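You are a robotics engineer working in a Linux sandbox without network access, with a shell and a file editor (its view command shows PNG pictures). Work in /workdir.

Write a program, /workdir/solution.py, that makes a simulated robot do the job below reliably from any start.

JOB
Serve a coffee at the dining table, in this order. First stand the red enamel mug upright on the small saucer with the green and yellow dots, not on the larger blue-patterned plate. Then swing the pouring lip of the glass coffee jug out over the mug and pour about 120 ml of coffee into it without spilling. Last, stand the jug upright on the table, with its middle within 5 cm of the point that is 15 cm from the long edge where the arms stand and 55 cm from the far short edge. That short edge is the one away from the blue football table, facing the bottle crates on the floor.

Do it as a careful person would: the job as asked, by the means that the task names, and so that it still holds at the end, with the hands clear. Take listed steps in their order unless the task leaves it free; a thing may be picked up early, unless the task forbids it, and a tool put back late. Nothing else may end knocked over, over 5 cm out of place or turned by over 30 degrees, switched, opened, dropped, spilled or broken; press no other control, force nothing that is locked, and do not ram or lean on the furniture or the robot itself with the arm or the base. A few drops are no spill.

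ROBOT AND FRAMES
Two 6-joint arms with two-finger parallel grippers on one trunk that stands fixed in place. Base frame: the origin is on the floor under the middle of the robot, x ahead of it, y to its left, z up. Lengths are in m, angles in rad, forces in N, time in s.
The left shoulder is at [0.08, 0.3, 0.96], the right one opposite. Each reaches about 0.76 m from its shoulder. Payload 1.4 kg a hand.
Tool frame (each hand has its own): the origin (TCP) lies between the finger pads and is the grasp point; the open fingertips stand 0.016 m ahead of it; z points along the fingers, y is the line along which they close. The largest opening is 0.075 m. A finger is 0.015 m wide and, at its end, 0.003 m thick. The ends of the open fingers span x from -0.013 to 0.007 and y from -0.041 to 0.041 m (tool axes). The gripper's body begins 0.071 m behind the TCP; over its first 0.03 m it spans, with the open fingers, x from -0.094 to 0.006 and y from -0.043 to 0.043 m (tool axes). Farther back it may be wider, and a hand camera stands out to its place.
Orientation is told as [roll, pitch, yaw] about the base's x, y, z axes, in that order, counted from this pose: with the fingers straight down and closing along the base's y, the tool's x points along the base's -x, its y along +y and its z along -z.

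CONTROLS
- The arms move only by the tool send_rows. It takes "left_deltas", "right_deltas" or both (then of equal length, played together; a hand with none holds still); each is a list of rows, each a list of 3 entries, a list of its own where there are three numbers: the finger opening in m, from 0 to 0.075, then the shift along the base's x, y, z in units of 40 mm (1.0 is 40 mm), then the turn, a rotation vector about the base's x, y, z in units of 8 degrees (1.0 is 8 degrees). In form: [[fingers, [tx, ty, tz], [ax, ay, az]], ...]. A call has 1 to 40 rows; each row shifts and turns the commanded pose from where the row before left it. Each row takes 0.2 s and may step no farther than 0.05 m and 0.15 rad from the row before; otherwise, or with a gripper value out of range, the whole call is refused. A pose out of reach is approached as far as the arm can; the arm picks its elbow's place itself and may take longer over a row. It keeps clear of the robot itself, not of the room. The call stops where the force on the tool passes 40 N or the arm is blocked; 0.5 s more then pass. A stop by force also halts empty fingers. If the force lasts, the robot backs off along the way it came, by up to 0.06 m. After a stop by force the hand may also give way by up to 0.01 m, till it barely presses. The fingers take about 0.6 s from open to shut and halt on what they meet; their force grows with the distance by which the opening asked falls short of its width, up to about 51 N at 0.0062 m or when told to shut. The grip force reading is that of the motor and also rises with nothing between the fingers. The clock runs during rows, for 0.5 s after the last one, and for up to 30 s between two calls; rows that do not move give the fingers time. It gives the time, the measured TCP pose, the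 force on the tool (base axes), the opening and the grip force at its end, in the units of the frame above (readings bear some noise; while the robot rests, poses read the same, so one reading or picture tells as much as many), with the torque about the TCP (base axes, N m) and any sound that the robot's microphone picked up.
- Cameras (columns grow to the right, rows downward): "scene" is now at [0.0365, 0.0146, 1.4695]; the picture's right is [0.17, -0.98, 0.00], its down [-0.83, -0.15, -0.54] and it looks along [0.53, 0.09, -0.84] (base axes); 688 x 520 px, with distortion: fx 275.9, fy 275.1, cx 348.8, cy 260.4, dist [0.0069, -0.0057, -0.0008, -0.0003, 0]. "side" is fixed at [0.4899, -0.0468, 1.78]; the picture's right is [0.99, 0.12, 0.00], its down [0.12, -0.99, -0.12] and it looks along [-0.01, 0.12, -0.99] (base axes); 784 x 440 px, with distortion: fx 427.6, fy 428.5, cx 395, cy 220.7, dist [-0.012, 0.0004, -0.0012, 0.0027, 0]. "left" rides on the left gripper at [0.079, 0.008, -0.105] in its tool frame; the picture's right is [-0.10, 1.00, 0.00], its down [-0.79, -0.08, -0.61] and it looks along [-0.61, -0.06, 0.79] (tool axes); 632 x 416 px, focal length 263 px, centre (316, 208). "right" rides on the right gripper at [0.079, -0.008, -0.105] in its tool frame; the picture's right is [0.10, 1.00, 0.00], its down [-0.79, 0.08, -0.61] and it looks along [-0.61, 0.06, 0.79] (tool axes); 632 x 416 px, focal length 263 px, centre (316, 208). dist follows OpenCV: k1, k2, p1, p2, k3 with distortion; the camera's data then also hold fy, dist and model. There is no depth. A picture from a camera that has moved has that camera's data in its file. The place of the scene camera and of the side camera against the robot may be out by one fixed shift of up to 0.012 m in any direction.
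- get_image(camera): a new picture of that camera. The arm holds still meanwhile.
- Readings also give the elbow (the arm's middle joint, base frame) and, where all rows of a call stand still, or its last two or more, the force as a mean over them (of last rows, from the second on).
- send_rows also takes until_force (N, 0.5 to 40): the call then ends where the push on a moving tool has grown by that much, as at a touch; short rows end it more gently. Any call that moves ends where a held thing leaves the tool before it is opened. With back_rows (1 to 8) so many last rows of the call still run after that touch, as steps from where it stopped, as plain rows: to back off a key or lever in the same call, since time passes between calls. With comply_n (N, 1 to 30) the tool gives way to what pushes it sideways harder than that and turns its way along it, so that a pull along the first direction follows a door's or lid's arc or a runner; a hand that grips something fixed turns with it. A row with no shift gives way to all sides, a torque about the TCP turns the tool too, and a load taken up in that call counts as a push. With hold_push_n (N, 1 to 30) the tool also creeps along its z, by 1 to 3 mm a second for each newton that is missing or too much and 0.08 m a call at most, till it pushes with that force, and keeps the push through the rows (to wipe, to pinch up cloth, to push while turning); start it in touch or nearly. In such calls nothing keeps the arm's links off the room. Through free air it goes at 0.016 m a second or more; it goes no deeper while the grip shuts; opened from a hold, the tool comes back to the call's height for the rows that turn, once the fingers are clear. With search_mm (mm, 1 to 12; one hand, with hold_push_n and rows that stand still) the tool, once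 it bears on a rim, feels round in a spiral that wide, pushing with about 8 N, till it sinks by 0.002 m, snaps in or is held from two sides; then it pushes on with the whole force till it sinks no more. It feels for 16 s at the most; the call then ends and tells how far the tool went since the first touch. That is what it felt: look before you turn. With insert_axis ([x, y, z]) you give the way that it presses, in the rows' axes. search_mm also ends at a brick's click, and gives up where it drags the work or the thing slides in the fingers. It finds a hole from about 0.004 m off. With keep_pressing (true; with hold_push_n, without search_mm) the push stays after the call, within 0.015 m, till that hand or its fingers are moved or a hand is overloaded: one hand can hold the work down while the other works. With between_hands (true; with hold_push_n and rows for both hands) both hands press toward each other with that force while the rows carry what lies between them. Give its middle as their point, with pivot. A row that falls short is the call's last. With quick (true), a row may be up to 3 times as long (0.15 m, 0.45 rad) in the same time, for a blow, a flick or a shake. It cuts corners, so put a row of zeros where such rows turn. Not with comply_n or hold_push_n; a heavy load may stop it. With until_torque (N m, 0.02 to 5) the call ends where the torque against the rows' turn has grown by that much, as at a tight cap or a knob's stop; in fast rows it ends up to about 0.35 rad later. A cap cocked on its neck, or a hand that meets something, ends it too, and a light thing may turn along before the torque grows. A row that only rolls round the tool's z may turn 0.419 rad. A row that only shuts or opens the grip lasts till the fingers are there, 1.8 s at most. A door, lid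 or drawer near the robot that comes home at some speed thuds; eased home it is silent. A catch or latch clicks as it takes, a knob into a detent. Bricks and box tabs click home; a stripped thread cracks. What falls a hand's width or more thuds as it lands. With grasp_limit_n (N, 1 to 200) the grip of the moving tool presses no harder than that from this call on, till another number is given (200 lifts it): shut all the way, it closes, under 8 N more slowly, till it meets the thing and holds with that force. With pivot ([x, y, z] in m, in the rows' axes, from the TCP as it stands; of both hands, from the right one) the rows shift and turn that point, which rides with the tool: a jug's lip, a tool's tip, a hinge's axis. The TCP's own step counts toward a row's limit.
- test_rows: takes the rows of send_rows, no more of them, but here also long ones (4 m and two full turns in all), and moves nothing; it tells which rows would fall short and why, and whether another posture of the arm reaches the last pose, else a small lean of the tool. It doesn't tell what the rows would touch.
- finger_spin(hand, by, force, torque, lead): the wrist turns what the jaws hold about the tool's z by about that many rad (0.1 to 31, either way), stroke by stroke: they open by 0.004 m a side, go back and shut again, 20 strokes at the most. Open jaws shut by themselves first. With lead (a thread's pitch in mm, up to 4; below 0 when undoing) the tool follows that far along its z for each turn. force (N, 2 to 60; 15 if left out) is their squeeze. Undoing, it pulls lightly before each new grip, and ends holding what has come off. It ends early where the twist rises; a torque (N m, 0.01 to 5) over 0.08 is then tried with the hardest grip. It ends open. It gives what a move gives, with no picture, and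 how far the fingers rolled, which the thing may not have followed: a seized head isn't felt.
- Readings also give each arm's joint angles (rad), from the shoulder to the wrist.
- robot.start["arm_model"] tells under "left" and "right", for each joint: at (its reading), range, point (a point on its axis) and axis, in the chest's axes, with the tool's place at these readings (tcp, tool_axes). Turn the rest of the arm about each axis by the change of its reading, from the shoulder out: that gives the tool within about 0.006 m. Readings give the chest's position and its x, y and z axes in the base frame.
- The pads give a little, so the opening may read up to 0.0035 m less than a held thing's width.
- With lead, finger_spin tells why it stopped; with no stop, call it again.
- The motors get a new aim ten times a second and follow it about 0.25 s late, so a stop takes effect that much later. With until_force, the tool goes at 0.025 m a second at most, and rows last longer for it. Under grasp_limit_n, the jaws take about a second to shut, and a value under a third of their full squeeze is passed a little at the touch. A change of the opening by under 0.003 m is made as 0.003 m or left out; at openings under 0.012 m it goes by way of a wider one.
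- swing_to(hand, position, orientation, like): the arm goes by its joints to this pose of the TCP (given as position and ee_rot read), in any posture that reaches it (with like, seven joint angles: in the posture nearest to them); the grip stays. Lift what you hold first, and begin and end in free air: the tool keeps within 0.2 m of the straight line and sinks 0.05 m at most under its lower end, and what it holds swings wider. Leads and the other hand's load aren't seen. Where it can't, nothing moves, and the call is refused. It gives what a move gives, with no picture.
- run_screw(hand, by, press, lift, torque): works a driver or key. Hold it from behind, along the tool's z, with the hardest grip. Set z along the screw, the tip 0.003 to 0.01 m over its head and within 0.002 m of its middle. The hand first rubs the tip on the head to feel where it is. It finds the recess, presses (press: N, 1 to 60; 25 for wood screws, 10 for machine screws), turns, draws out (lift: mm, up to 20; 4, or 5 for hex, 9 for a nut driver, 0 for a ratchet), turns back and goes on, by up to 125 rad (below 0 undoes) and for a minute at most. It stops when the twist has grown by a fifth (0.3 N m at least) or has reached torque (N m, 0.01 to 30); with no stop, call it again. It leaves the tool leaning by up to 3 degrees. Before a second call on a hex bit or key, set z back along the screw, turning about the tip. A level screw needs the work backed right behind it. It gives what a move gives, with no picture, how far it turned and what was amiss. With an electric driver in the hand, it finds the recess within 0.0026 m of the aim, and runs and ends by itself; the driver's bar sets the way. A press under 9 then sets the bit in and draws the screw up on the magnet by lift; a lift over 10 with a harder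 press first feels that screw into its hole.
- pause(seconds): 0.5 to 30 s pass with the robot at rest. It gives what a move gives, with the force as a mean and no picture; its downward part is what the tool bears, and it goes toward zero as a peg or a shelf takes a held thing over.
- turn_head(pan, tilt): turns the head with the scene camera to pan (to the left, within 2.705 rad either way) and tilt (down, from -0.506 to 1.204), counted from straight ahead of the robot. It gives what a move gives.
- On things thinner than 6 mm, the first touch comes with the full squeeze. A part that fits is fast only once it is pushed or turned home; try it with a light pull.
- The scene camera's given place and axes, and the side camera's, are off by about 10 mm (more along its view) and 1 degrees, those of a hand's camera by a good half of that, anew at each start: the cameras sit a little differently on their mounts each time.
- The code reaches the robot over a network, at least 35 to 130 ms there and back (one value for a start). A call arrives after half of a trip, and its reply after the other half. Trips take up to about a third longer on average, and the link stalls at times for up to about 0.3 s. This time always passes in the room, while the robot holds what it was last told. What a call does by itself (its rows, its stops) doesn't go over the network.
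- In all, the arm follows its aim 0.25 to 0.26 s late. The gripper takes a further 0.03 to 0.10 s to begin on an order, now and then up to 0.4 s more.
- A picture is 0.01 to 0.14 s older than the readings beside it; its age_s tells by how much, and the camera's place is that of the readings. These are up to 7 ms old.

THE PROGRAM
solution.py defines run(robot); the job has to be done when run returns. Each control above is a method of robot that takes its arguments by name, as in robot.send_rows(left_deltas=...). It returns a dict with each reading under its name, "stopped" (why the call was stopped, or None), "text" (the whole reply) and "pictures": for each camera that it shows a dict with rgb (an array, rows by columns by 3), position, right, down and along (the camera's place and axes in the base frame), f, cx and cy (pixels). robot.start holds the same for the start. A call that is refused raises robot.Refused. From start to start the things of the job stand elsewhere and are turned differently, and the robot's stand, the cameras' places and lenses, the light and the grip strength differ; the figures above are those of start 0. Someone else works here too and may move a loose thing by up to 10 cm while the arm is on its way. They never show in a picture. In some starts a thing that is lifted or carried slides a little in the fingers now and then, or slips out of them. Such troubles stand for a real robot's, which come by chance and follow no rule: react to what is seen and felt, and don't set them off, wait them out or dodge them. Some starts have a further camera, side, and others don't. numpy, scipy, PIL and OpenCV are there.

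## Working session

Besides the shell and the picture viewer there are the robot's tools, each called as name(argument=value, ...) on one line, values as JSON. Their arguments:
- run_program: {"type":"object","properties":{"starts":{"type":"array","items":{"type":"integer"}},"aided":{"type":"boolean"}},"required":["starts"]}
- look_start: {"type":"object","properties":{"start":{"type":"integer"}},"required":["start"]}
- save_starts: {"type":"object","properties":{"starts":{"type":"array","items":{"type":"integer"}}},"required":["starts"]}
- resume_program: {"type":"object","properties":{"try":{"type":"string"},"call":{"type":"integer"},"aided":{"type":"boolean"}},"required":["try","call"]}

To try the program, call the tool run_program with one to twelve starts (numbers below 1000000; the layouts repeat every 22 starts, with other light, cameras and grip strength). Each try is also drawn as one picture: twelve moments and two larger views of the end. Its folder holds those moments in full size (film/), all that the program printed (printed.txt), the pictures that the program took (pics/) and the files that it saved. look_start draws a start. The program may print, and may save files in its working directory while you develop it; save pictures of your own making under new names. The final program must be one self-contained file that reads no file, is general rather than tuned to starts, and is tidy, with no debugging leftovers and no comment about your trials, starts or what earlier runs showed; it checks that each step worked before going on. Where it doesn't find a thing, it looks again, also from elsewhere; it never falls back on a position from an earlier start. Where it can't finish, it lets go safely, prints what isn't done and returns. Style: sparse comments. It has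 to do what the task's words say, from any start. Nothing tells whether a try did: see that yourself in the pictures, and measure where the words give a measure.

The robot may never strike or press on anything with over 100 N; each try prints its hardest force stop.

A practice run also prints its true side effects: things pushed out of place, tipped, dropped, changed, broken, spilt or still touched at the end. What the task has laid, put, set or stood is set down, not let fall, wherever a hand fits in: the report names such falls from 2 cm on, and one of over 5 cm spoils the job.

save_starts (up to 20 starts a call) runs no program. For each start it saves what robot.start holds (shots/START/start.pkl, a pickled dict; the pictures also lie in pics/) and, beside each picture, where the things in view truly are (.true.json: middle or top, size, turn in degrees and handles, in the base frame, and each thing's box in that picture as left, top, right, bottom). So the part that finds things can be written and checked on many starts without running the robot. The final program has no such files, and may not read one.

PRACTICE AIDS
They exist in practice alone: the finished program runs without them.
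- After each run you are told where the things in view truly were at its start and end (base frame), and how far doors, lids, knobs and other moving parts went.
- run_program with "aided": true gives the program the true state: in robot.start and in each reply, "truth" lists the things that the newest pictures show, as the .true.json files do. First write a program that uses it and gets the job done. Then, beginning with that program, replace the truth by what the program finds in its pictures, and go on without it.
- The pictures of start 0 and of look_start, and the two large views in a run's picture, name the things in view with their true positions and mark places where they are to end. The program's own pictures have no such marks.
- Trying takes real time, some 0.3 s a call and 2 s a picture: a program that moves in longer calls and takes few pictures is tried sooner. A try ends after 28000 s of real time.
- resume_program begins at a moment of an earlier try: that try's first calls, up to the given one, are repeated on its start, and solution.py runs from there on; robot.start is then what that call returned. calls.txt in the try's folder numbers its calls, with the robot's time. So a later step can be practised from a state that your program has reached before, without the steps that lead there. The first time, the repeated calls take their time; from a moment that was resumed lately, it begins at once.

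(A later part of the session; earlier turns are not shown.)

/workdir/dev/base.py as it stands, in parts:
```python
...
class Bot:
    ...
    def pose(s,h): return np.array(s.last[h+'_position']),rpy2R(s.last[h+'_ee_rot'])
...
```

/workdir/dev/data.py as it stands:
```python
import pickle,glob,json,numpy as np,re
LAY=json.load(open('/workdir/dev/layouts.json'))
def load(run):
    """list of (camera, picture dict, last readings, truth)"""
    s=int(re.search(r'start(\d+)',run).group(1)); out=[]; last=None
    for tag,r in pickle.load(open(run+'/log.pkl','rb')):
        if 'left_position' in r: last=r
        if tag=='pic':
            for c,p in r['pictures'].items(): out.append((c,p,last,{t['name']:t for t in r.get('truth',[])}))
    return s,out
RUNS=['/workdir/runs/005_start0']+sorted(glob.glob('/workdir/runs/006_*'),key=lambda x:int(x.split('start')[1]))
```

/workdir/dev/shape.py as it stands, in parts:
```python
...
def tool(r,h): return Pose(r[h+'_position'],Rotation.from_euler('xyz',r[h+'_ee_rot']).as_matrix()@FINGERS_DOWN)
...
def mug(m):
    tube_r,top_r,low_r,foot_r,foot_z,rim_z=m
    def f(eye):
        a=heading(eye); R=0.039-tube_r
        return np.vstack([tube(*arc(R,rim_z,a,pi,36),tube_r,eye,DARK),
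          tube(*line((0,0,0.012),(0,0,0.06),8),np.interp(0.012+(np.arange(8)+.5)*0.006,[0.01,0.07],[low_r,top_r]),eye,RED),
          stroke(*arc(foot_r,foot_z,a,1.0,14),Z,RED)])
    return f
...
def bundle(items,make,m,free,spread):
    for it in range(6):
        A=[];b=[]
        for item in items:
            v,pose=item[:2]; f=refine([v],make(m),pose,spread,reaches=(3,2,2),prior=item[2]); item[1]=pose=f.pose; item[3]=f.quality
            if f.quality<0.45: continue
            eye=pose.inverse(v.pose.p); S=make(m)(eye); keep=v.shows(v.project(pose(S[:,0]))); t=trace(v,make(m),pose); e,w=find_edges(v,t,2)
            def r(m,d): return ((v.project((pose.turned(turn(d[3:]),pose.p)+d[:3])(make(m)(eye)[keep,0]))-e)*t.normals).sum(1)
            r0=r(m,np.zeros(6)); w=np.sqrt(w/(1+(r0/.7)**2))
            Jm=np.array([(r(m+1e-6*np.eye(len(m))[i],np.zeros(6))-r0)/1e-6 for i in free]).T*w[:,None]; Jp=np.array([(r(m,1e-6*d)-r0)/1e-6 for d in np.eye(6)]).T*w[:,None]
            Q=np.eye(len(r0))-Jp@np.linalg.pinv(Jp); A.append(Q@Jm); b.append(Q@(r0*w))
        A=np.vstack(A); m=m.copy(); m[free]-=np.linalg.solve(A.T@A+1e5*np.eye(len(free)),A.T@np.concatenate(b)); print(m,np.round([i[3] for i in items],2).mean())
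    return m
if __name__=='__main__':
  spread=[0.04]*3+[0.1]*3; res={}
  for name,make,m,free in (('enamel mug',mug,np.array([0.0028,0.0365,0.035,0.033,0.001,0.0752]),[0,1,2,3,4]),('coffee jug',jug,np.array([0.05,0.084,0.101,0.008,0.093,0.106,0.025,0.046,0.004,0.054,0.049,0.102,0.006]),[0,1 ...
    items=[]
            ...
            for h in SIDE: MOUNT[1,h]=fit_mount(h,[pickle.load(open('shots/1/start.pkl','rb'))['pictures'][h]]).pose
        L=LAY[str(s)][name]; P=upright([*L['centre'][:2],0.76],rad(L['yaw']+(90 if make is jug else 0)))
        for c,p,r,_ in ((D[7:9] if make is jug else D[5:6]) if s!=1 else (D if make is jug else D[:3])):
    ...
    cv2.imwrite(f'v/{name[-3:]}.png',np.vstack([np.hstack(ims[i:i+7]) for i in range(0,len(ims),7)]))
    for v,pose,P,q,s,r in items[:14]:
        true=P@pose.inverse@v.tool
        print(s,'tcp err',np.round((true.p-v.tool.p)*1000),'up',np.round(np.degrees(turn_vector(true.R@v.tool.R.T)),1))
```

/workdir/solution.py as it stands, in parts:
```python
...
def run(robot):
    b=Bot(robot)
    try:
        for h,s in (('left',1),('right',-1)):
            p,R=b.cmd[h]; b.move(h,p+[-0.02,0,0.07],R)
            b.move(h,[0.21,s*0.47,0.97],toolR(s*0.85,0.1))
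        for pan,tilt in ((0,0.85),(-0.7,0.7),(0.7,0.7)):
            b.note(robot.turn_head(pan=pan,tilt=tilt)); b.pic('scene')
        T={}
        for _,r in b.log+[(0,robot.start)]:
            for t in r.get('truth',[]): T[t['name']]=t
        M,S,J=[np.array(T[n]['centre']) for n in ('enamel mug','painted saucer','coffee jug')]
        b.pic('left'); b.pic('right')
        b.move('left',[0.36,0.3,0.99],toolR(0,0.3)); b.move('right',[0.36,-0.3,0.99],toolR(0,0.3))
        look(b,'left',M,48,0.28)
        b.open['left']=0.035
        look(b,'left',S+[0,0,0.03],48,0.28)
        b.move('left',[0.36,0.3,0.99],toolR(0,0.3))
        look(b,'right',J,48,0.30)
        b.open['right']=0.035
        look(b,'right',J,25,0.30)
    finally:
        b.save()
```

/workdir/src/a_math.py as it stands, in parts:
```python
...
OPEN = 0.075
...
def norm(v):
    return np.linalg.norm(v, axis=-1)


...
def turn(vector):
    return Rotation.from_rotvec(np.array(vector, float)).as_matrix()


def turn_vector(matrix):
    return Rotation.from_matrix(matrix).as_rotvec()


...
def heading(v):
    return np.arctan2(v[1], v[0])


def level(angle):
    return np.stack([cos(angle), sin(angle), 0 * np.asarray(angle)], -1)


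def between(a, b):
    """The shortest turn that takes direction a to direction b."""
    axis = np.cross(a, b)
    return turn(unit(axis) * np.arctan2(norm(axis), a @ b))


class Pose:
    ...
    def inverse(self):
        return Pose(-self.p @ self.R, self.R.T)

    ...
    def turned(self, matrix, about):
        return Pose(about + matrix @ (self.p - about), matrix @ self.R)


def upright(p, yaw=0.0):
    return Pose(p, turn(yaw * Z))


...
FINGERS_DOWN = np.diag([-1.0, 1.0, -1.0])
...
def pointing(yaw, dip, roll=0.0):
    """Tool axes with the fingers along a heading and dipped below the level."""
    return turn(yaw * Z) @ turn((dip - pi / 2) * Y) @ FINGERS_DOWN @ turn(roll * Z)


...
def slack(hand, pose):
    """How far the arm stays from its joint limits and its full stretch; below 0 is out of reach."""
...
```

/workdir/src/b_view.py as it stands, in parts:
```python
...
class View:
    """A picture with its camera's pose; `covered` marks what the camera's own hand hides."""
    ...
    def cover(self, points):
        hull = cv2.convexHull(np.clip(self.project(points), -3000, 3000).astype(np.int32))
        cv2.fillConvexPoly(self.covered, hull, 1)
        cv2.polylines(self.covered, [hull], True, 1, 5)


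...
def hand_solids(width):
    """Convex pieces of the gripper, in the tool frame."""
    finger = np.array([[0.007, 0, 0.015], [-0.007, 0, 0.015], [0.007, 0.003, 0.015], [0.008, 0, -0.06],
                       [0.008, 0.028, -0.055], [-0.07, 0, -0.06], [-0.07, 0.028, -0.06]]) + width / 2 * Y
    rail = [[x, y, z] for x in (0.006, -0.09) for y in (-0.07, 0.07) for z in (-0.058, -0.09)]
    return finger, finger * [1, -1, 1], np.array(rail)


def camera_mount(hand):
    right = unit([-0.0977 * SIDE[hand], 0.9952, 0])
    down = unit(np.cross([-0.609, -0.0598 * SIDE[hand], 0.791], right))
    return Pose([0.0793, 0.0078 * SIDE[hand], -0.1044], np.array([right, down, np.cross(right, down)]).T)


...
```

View /workdir/v/jug.png

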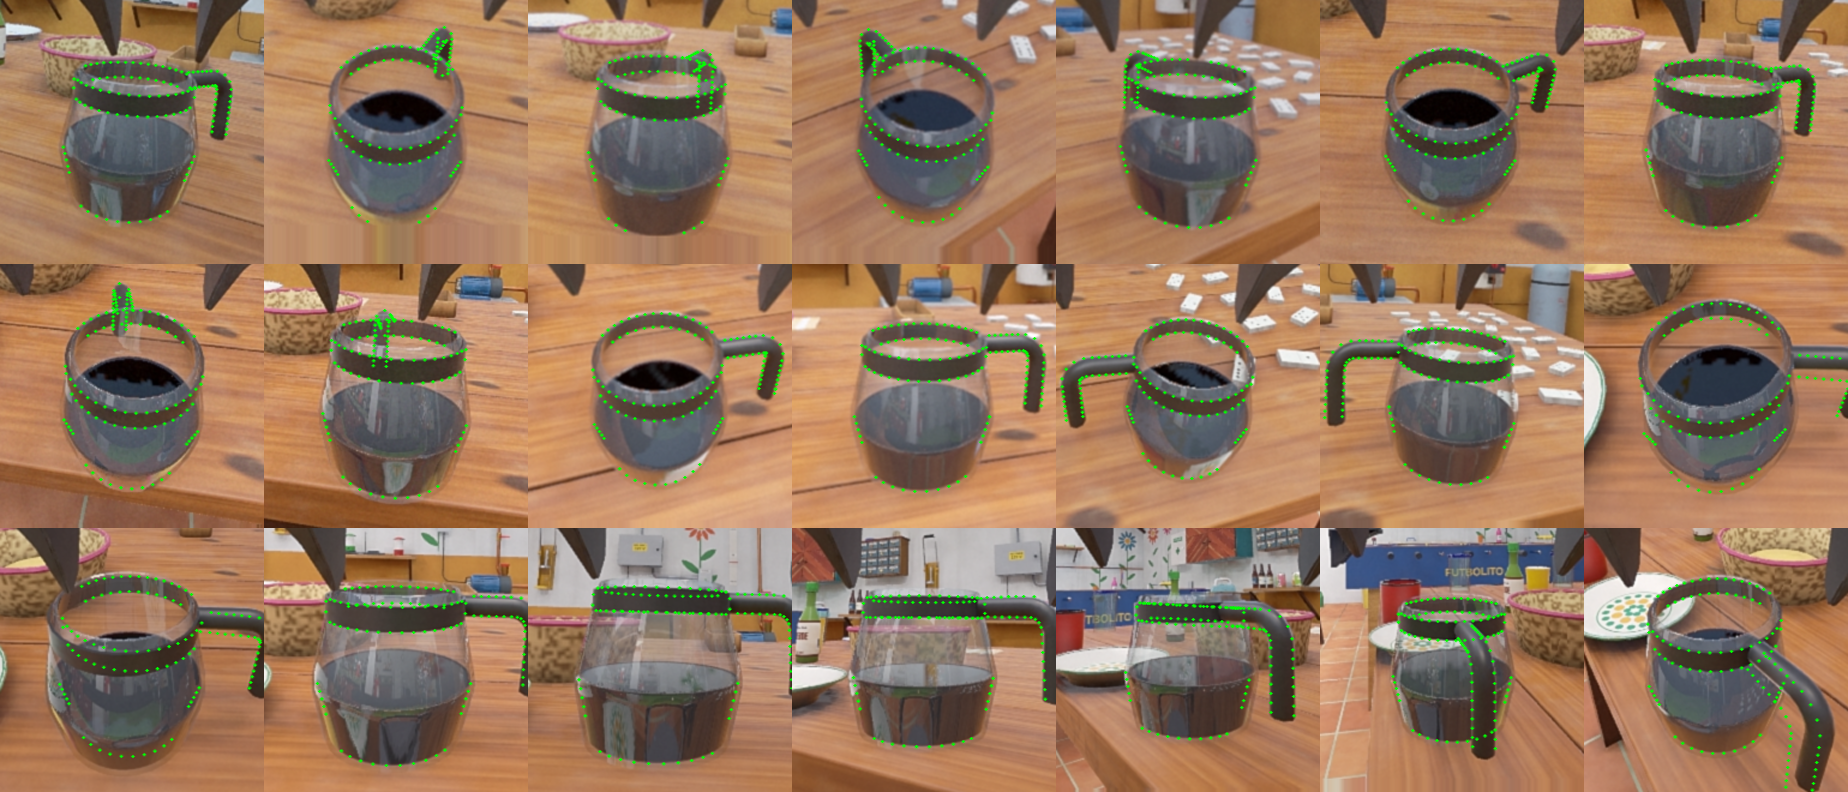

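```bash
cd /workdir; python3 - <<'E'
s=open('dev/shape.py').read()
s=s.replace("rad(L['yaw']+(90 if make is jug else 0)))","rad(L['yaw']+(90 if make is jug else 0)))@Pose([0.0275 if make is jug else -0.0185,0,0])")
s=s.replace("np.array([0.05,0.084,0.101,0.008,0.093,0.106,0.025,0.046,0.004,0.054,0.049,0.102,0.006]),[0,1,2,3,7,8,9,10,11,12]","np.array([0.052,0.0847,0.1,0.0074,0.093,0.102,0.025,0.048,0.002,0.057,0.052,0.1,0.007]),[1,3,4,5,7,8,9,10,11,12]")
s=s.replace("np.array([0.0028,0.0365,0.035,0.033,0.001,0.0752])","np.array([0.0021,0.0373,0.0345,0.034,0.005,0.0759])")
s=s.replace("range(6):\n        A","range(10):\n        A").replace("; print(m,np.round([i[3] for i in items],2).mean())","\n    print(m,np.round([i[3] for i in items],2).mean())")
s=s.replace("""        print(s,'tcp err',np.round((true.p-v.tool.p)*1000),'up',np.round(np.degrees(turn_vector(true.R@v.tool.R.T)),1))""","""        print(s,'tcp err',np.round((true.p-v.tool.p)*1000),'up',np.round(np.degrees(turn_vector(true.R@v.tool.R.T)),1),'range ratio',np.round(norm(pose.p-v.pose.p)/norm(P.p-v.pose.p),3))""").replace("items[:14]","items[:26]")
open('dev/shape.py','w').write(s)
E
python3 dev/shape.py
```

```text
[0.002  0.0373 0.0342 0.0349 0.0066 0.0759] 0.84
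[0.84 0.88 0.86 0.86 0.88 0.88 0.88 0.88 0.82 0.88 0.85 0.87 0.84 0.84 0.74 0.64]
0 tcp err [ 12.   3. -15.] up [-2.4 -1.1 -4.5] range ratio 0.93
2 tcp err [ 22.  10. -20.] up [ 0.6  1.  -6.6] range ratio 0.913
3 tcp err [ 22.   8. -17.] up [-2.6 -1.7 -7. ] range ratio 0.914
4 tcp err [ 19.  -2. -21.] up [1.8 1.9 6. ] range ratio 0.923
5 tcp err [ 18.  -1. -14.] up [ 1.7 -3.3  6.3] range ratio 0.925
6 tcp err [ 13.  -5. -14.] up [ 2.  -2.6  5.3] range ratio 0.931
9 tcp err [ 15.   6. -18.] up [-2.1 -0.3 -7.7] range ratio 0.922
10 tcp err [ 13.   8. -19.] up [-0.8  0.7 -6.3] range ratio 0.928
11 tcp err [ 12.  -2. -17.] up [-0.5 -0.4  4.2] range ratio 0.933
13 tcp err [ 21. -10. -18.] up [-0.5 -0.2  6.8] range ratio 0.916
17 tcp err [ 19.   5. -14.] up [-1.7 -2.4 -6.8] range ratio 0.916
19 tcp err [ 19. -12. -13.] up [ 0.7 -2.9  6.5] range ratio 0.922
20 tcp err [ 13. -15. -14.] up [ 0.5 -4.  -5.7] range ratio 0.916
1 tcp err [ 15.  -9. -16.] up [ 1.3 -0.6  7.4] range ratio 0.92
1 tcp err [16. -3. -8.] up [ 1.6 -0.8  6. ] range ratio 0.926
1 tcp err [13. -1. -3.] up [ 1.4 -0.7  4.2] range ratio 0.933
[ 0.052   0.0845  0.1     0.0074  0.093   0.1053  0.025   0.0477 -0.0013  0.0583  0.0529  0.0999  0.0063] 0.7379411764705882
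[0.77 0.72 0.81 0.78 0.77 0.79 0.74 0.81 0.77 0.81 0.77 0.76 0.8  0.83 0.64 0.69 0.69 0.72 0.79 0.84 0.67 0.73 0.74 0.82 0.78 0.83 0.58 0.71 0.76 0.67 0.68 0.51 0.75 0.56]
0 tcp err [-7. -7.  3.] up [1.6 1.8 1.2] range ratio 1.026
0 tcp err [-10.  -6.  -1.] up [1.  1.9 1.8] range ratio 1.031
2 tcp err [-10.  -3.  -5.] up [-0.8  4.5  2.2] range ratio 1.019
2 tcp err [ -8.  -3. -13.] up [-1.7  4.7  2.1] range ratio 1.013
3 tcp err [-7. -1.  7.] up [ 0.3 -0.9 -1. ] range ratio 1.026
3 tcp err [-10.  -0.   4.] up [ 0.7 -1.  -1.1] range ratio 1.031
4 tcp err [ -4. -10.   0.] up [0.2 2.3 3.3] range ratio 1.022
4 tcp err [ -6. -10.  -5.] up [-0.8  2.1  3.9] range ratio 1.023
5 tcp err [-6. -4.  5.] up [-1.8  0.9  0.6] range ratio 1.028
5 tcp err [-8. -5. -2.] up [-2.1  0.8  0.1] range ratio 1.026
6 tcp err [-8. -1.  8.] up [ 0.4 -0.7  0.5] range ratio 1.029
6 tcp err [-12.  -1.   5.] up [ 0.4 -0.7  0.4] range ratio 1.038
9 tcp err [-5. -3.  4.] up [-1.4  0.2 -0.4] range ratio 1.021
9 tcp err [-8. -5. -1.] up [-1.3  0.3 -0.5] range ratio 1.026
10 tcp err [-8. -1. 13.] up [ 1.  -2.4 -1.3] range ratio 1.038
10 tcp err [-14.  -2.  12.] up [ 1.8 -2.6 -0.9] range ratio 1.048
11 tcp err [-7. -4.  6.] up [1.1 1.1 0.1] range ratio 1.028
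11 tcp err [-10.  -5.   1.] up [1.1 1.1 0.7] range ratio 1.033
13 tcp err [-6.  2.  2.] up [ 1.2  1.8 -0.8] range ratio 1.022
13 tcp err [-7. -0. -5.] up [ 1.2  1.9 -0.5] range ratio 1.017
17 tcp err [-7. -2. -0.] up [ 0.7  2.4 -1.2] range ratio 1.018
17 tcp err [-7.  0. -8.] up [ 0.6  3.  -1.1] range ratio 1.014
19 tcp err [-6.  3.  7.] up [ 1.6 -0.7 -1.9] range ratio 1.025
19 tcp err [-9.  3.  3.] up [ 2.3 -0.9 -1.3] range ratio 1.03
20 tcp err [-7.  1.  9.] up [-1.1 -1.1 -1. ] range ratio 1.029
20 tcp err [-10.   4.   7.] up [-0.6 -1.4 -2.2] range ratio 1.036
```

View /workdir/v/mug.png

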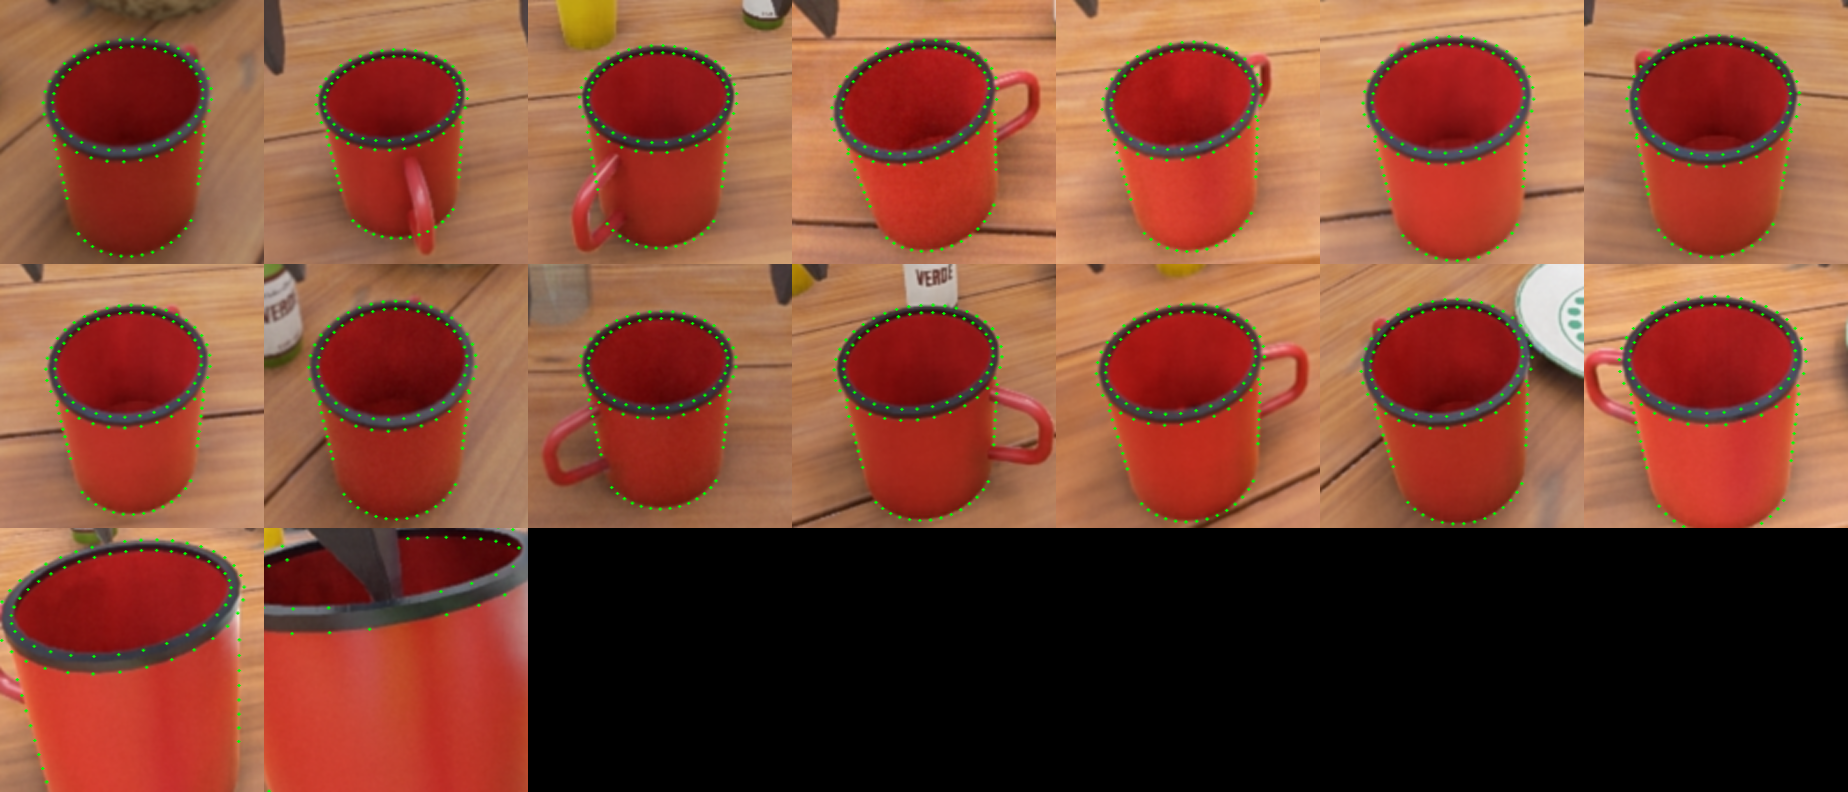

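```bash
cd /workdir; python3 - <<'E'
s=open('dev/shape.py').read()
s=s.replace("tube_r,top_r,low_r,foot_r,foot_z,rim_z=m","tube_r,top_r,low_r,foot_r,foot_z,rim_z,R=m").replace("a=heading(eye); R=0.039-tube_r","a=heading(eye)")
s=s.replace("np.array([0.0021,0.0373,0.0345,0.034,0.005,0.0759]),[0,1,2,3,4]","np.array([0.0022,0.0403,0.0372,0.0375,0.002,0.077,0.0402]),[0,1,2,3,5,6]")
s=s.replace("np.array([0.052,0.0847,0.1,0.0074,0.093,0.102,0.025,0.048,0.002,0.057,0.052,0.1,0.007]),[1,3,4,5,7,8,9,10,11,12]","np.array([0.0505,0.0862,0.1012,0.0072,0.0945,0.102,0.025,0.0462,0.003,0.056,0.0512,0.1012,0.0062]),[0,1,2,3,4,5,7,9,10,11,12]")
s=s.replace("            Q=np.eye","""            def te(d):
                q=pose.turned(turn(d[3:]),pose.p)+d[:3]; P=item[2]
                if make is mug: q=Pose(q.p,between(Z,q.up)@P.R)
                return ((P@q.inverse@v.tool).p-v.tool.p)/0.004
            t0=te(np.zeros(6)); Jp=np.vstack([Jp,np.array([(te(1e-6*d)-t0)/1e-6 for d in np.eye(6)]).T]); Jm=np.vstack([Jm,np.zeros((3,len(free)))]); r0=np.r_[r0,t0]; w=np.r_[w,1,1,1]
            Q=np.eye""").replace("np.linalg.pinv(Jp)","np.linalg.pinv(Jp,1e-3 if make is mug else 1e-9)").replace("1e5*np.eye","1e4*np.eye")
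s=s.replace("        true=P@pose.inverse@v.tool","        if make is mug: pose=Pose(pose.p,between(Z,pose.up)@P.R)\n        true=P@pose.inverse@v.tool")
open('dev/shape.py','w').write(s)
E
python3 dev/shape.py | cut -c1-130 | awk 'NR<20 || NR%2'
```

```text
[0.0022 0.0397 0.0368 0.0376 0.002  0.0783 0.0394] 0.855625
[0.85 0.88 0.87 0.88 0.89 0.89 0.89 0.89 0.83 0.88 0.88 0.88 0.85 0.88 0.82 0.63]
0 tcp err [-0.  0.  2.] up [-2.3 -0.6  0. ] range ratio 1.001
2 tcp err [ 3.  4. -3.] up [0.6 1.4 0. ] range ratio 0.992
3 tcp err [3. 2. 1.] up [-2.4 -1.6 -0. ] range ratio 0.993
4 tcp err [ 1. -2. -3.] up [1.7 2.3 0. ] range ratio 0.997
5 tcp err [-0.  3.  4.] up [ 1.5 -2.9  0. ] range ratio 1.002
6 tcp err [-2. -1.  3.] up [ 1.8 -2.2  0. ] range ratio 1.004
9 tcp err [ 1. -2. -0.] up [-2.1 -0.1 -0. ] range ratio 0.998
10 tcp err [-1.  4. -1.] up [-0.8  1.1  0. ] range ratio 1.003
11 tcp err [-1.  2. -0.] up [-0.4  0.3  0. ] range ratio 1.002
13 tcp err [ 3. -2. -0.] up [-0.6  0.1 -0. ] range ratio 0.995
17 tcp err [ 3. -0.  3.] up [-1.6 -2.2  0. ] range ratio 0.993
19 tcp err [ 2. -3.  4.] up [ 0.5 -2.5 -0. ] range ratio 0.999
20 tcp err [ -0. -11.   3.] up [ 1.  -3.5  0. ] range ratio 0.988
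1 tcp err [ 1. -2.  0.] up [ 1.3 -0.3 -0. ] range ratio 0.997
1 tcp err [ 1. -2.  1.] up [ 1.3 -0.5 -0. ] range ratio 0.999
1 tcp err [ 1. -3.  1.] up [ 1.3 -0.3  0. ] range ratio 1.001
[0.0502 0.0863 0.1013 0.0072 0.0945 0.1019 0.025  0.0457 0.003  0.0559 0.0511 0.1011 0.0071] 0.7338235294117647
0 tcp err [ 1. -4. -1.] up [1.5 1.8 1.2] range ratio 1.0
2 tcp err [-2. -3. -9.] up [-0.7  4.5  2.2] range ratio 0.994
3 tcp err [ 1. -2.  2.] up [ 0.4 -0.9 -0.7] range ratio 1.002
4 tcp err [ 2. -6. -4.] up [0.2 2.3 3.2] range ratio 0.998
5 tcp err [ 0. -2. -1.] up [-1.9  0.9  0.5] range ratio 1.004
6 tcp err [-1. -0.  2.] up [ 0.4 -0.7  0.5] range ratio 1.005
9 tcp err [ 2. -0. -1.] up [-1.5  0.2 -0.5] range ratio 0.997
10 tcp err [-2.  1.  8.] up [ 1.  -2.4 -1.4] range ratio 1.014
11 tcp err [-0. -3.  0.] up [1.1 1.1 0.2] range ratio 1.004
13 tcp err [ 1.  2. -2.] up [ 1.1  1.9 -1. ] range ratio 0.999
17 tcp err [-1. -1. -5.] up [ 0.6  2.5 -1.2] range ratio 0.997
19 tcp err [1. 3. 2.] up [ 1.5 -0.7 -2.1] range ratio 1.001
20 tcp err [-0. -3.  4.] up [-1.  -1.2 -0.8] range ratio 1.004
```

```bash
cd /workdir; cat > src/d_rig.py <<'E'

# ---------------------------------------------------------------- the robot

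class Arm:
    """One arm. Moves start from the pose that is read, which takes up the joints' sag."""

    def __init__(self, rig, hand):
        self.rig, self.hand = rig, hand
        self.opening = float(np.clip(self.width, 0, OPEN))
        self.mount = camera_mount(hand)

    @property
    def pose(self):
        rolled = Rotation.from_euler("xyz", self.rig.state[self.hand + "_ee_rot"]).as_matrix()
        return Pose(self.rig.state[self.hand + "_position"], rolled @ FINGERS_DOWN)

    @property
    def width(self):
        return self.rig.state[self.hand + "_width"]

    def send(self, steps, **options):
        """Play (shift, turn) steps; tells why they were cut short, if they were."""
        rows = [[self.opening, (shift / 0.04).tolist(), (spin / rad(8)).tolist()] for shift, spin in steps]
        for i in range(0, len(rows), 40):
            reply = self.rig.call("send_rows", **{self.hand + "_deltas": rows[i:i + 40]}, **options)
            if reply["stopped"]:
                return reply["stopped"]
        return None

    def move(self, *poses, speed=0.2, spin=0.7, rest=1, start=None, **options):
        """Go through the poses in straight legs, easing in and out; speed in m/s, spin in rad/s."""
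        knots = [start or self.pose, *poses]
        legs = [(b.p - a.p, turn_vector(b.R @ a.R.T)) for a, b in zip(knots, knots[1:])]
        times = np.cumsum([0] + [max(norm(shift) / speed, norm(twist) / spin, 1e-3) for shift, twist in legs])
        ramp = min(3, int(times[-1] / 0.4))
        count = int(np.ceil(times[-1] / 0.2)) + ramp
        pace = np.minimum(np.minimum(np.arange(1, count + 1), np.arange(count, 0, -1)), ramp + 1)
        path = knots[:1]
        for t in times[-1] * np.cumsum(pace) / pace.sum():
            i = min(np.searchsorted(times, t), len(legs)) - 1
            part = (t - times[i]) / (times[i + 1] - times[i])
            path.append(Pose(knots[i].p + part * legs[i][0], turn(part * legs[i][1]) @ knots[i].R))
        steps = [(b.p - a.p, turn_vector(b.R @ a.R.T)) for a, b in zip(path, path[1:])]
        return self.send(steps + [(0 * X, 0 * X)] * rest, **options)

    def settle(self, pose, within=0.0015, speed=0.05):
        """Work off what friction leaves of a move."""
        for _ in range(3):
            now = self.pose
            if norm(now.p - pose.p) < within and norm(turn_vector(now.R @ pose.R.T)) < 8 * within:
                return
            if self.move(pose, speed=speed, spin=0.2):
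                return

    def grip(self, opening, **options):
        self.opening = opening
        self.send([(0 * X, 0 * X)] * 4, **options)

    def look(self):
        view = View(self.rig.picture(self.hand))
        view.hand = view.pose @ camera_mount(self.hand).inverse
        view.pose = view.hand @ self.mount
        for solid in hand_solids(self.width):
            view.cover(view.hand(solid))
        return view


class Rig:
    def __init__(self, robot):
        self.robot, self.state = robot, dict(robot.start)
        self.left, self.right = Arm(self, "left"), Arm(self, "right")

    def call(self, control, **arguments):
        reply = getattr(self.robot, control)(**arguments)
        self.state.update(reply)
        return reply

    def picture(self, camera):
        return self.robot.get_image(camera=camera)["pictures"][camera]

    def look(self, pan, tilt):
        now = self.state["head pan, tilt"]
        if abs(now[0] - pan) + abs(now[1] - tilt) > 0.02:
            self.call("turn_head", pan=float(pan), tilt=float(tilt))
        return View(self.picture("scene"))

E
cat > dev/spy.py <<'E'

import pickle as _pk
np.set_printoptions(precision=4,suppress=True,linewidth=200)
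class Spy:
    def __init__(s,robot):
        s._r=robot; s.start=robot.start; s.Refused=robot.Refused; s.log=[('start',dict(robot.start))]; s.T={}; s._note(robot.start)
    def _note(s,r):
        for t in r.get('truth',[]) or []: s.T[t['name']]=t
    def __getattr__(s,n):
        f=getattr(s._r,n)
        def g(**k):
            r=f(**k); d=dict(r); d['args']=k; s.log.append(('pic' if n=='get_image' else n,d)); s._note(r); return r
        return g
    def save(s): _pk.dump(s.log,open('log.pkl','wb'))
    def show(s,*names):
        for n in names:
            t=s.T[n]; print('   T',n,t['centre'],'yaw',t['yaw'],'tilt',t['tilt'],t['foot_top_z'],{k:v for k,v in t.items() if k not in ('name','centre','yaw','tilt','foot_top_z','size')})
    def true(s,n):
        t=s.T[n]
        if n=='coffee jug': return upright([*t['centre'][:2],t['foot_top_z'][0]],rad(t['yaw']+90))@Pose([0.0275,0,0])
        return upright([*t['centre'][:2],t['foot_top_z'][0]],rad(t['yaw']))@Pose([-0.0185*(n=='enamel mug'),0,0])
def gaze(h,P,yaw,el,dist,off=18):
    y,e=rad([yaw,el]); R=pointing(y,e+rad(off))
    return Pose(P-dist*(cos(e)*level(y)-sin(e)*Z)-R@camera_mount(h).p,R)
def rep(a,want,tag=''):
    p=a.pose; print(tag,a.hand,'t',a.rig.state['time'],'err',np.round((p.p-want.p)*1000,1),np.round(np.degrees(turn_vector(p.R@want.R.T)),1),'F',a.rig.state[a.hand+'_contact_force'],a.rig.state[a.hand+'_ft_torque'],'w',a.width,a.rig.state[a.hand+'_gripper_force'],'slack',round(slack(a.hand,want),2))
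def run(robot):
    spy=Spy(robot)
    try: main(spy)
    finally: spy.save()
E
cat > dev/e4.py <<'E'
def main(robot):
    rig=Rig(robot); L,Rt=rig.left,rig.right
    M,S,J=[robot.true(n) for n in ('enamel mug','painted saucer','coffee jug')]
    g=Pose(M.p+[0,-0.038,0.064],pointing(0,rad(55))); L.opening=0.04
    L.move(g@Pose(-0.06*Z)); L.move(g,speed=0.06); L.settle(g); rep(L,g,'at mug'); L.look()
    L.grip(0); L.look(); robot.show('enamel mug'); rep(L,g,'shut')
    t=g.turned(turn(rad(-20)*Z),M.p)+(S.p-M.p)
    L.move(g+0.05*Z,t+0.045*Z,speed=0.1); rep(L,t+0.045*Z); L.look(); robot.show('enamel mug')
    L.settle(t+0.025*Z); rep(L,t+0.025*Z); L.look(); robot.show('enamel mug')
    print(L.move(t+0.0*Z,speed=0.02,until_force=8,rest=0)); rep(L,t+0.008*Z); L.look(); robot.show('enamel mug')
    L.grip(0.04); L.move(L.pose@Pose(-0.07*Z),speed=0.08); L.opening=OPEN
    v=gaze('left',S.p+0.08*Z,-55,52,0.24); L.move(v); rep(L,v); L.look(); robot.show('enamel mug')
    print('calls',len(robot.log)-1)
    g=J@Pose([-0.066,0,0.0945],pointing(-pi/2,rad(15),-pi/2)); print(g.R, slack('right',g))
    Rt.opening=0.045
    Rt.move(Pose([0.36,-0.22,0.92],g.R),g@Pose(-0.08*Z)); Rt.look()
    Rt.move(g,speed=0.04); Rt.settle(g); rep(Rt,g,'at jug'); Rt.look(); robot.show('coffee jug')
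    Rt.grip(0); rep(Rt,g,'shut'); Rt.look(); robot.show('coffee jug')
    Rt.move(g+0.06*Z,speed=0.04,rest=3); rep(Rt,g+0.06*Z,'up'); Rt.look(); robot.show('coffee jug'); L.look()
    Rt.settle(g+0.06*Z); rep(Rt,g+0.06*Z,'up'); rig.call('pause',seconds=3); rig.picture('scene'); robot.show('coffee jug')
    print('calls',len(robot.log)-1)
E
python3 - <<'E'
exec(open('src/a_math.py').read())
for r in (-pi/2,pi/2):
    R=pointing(0,rad(15),r); print(r,R.round(2)[:,0],slack('right',Pose([0.558,-0.16,0.855],R)))
E
cat src/a_math.py src/b_view.py src/d_rig.py dev/spy.py dev/e4.py > solution.py
```

```text
-1.5707963267948966 [-0. -1. -0.] 0.45709356784820665
1.5707963267948966 [-0.  1. -0.] 0.3252549580325075
```

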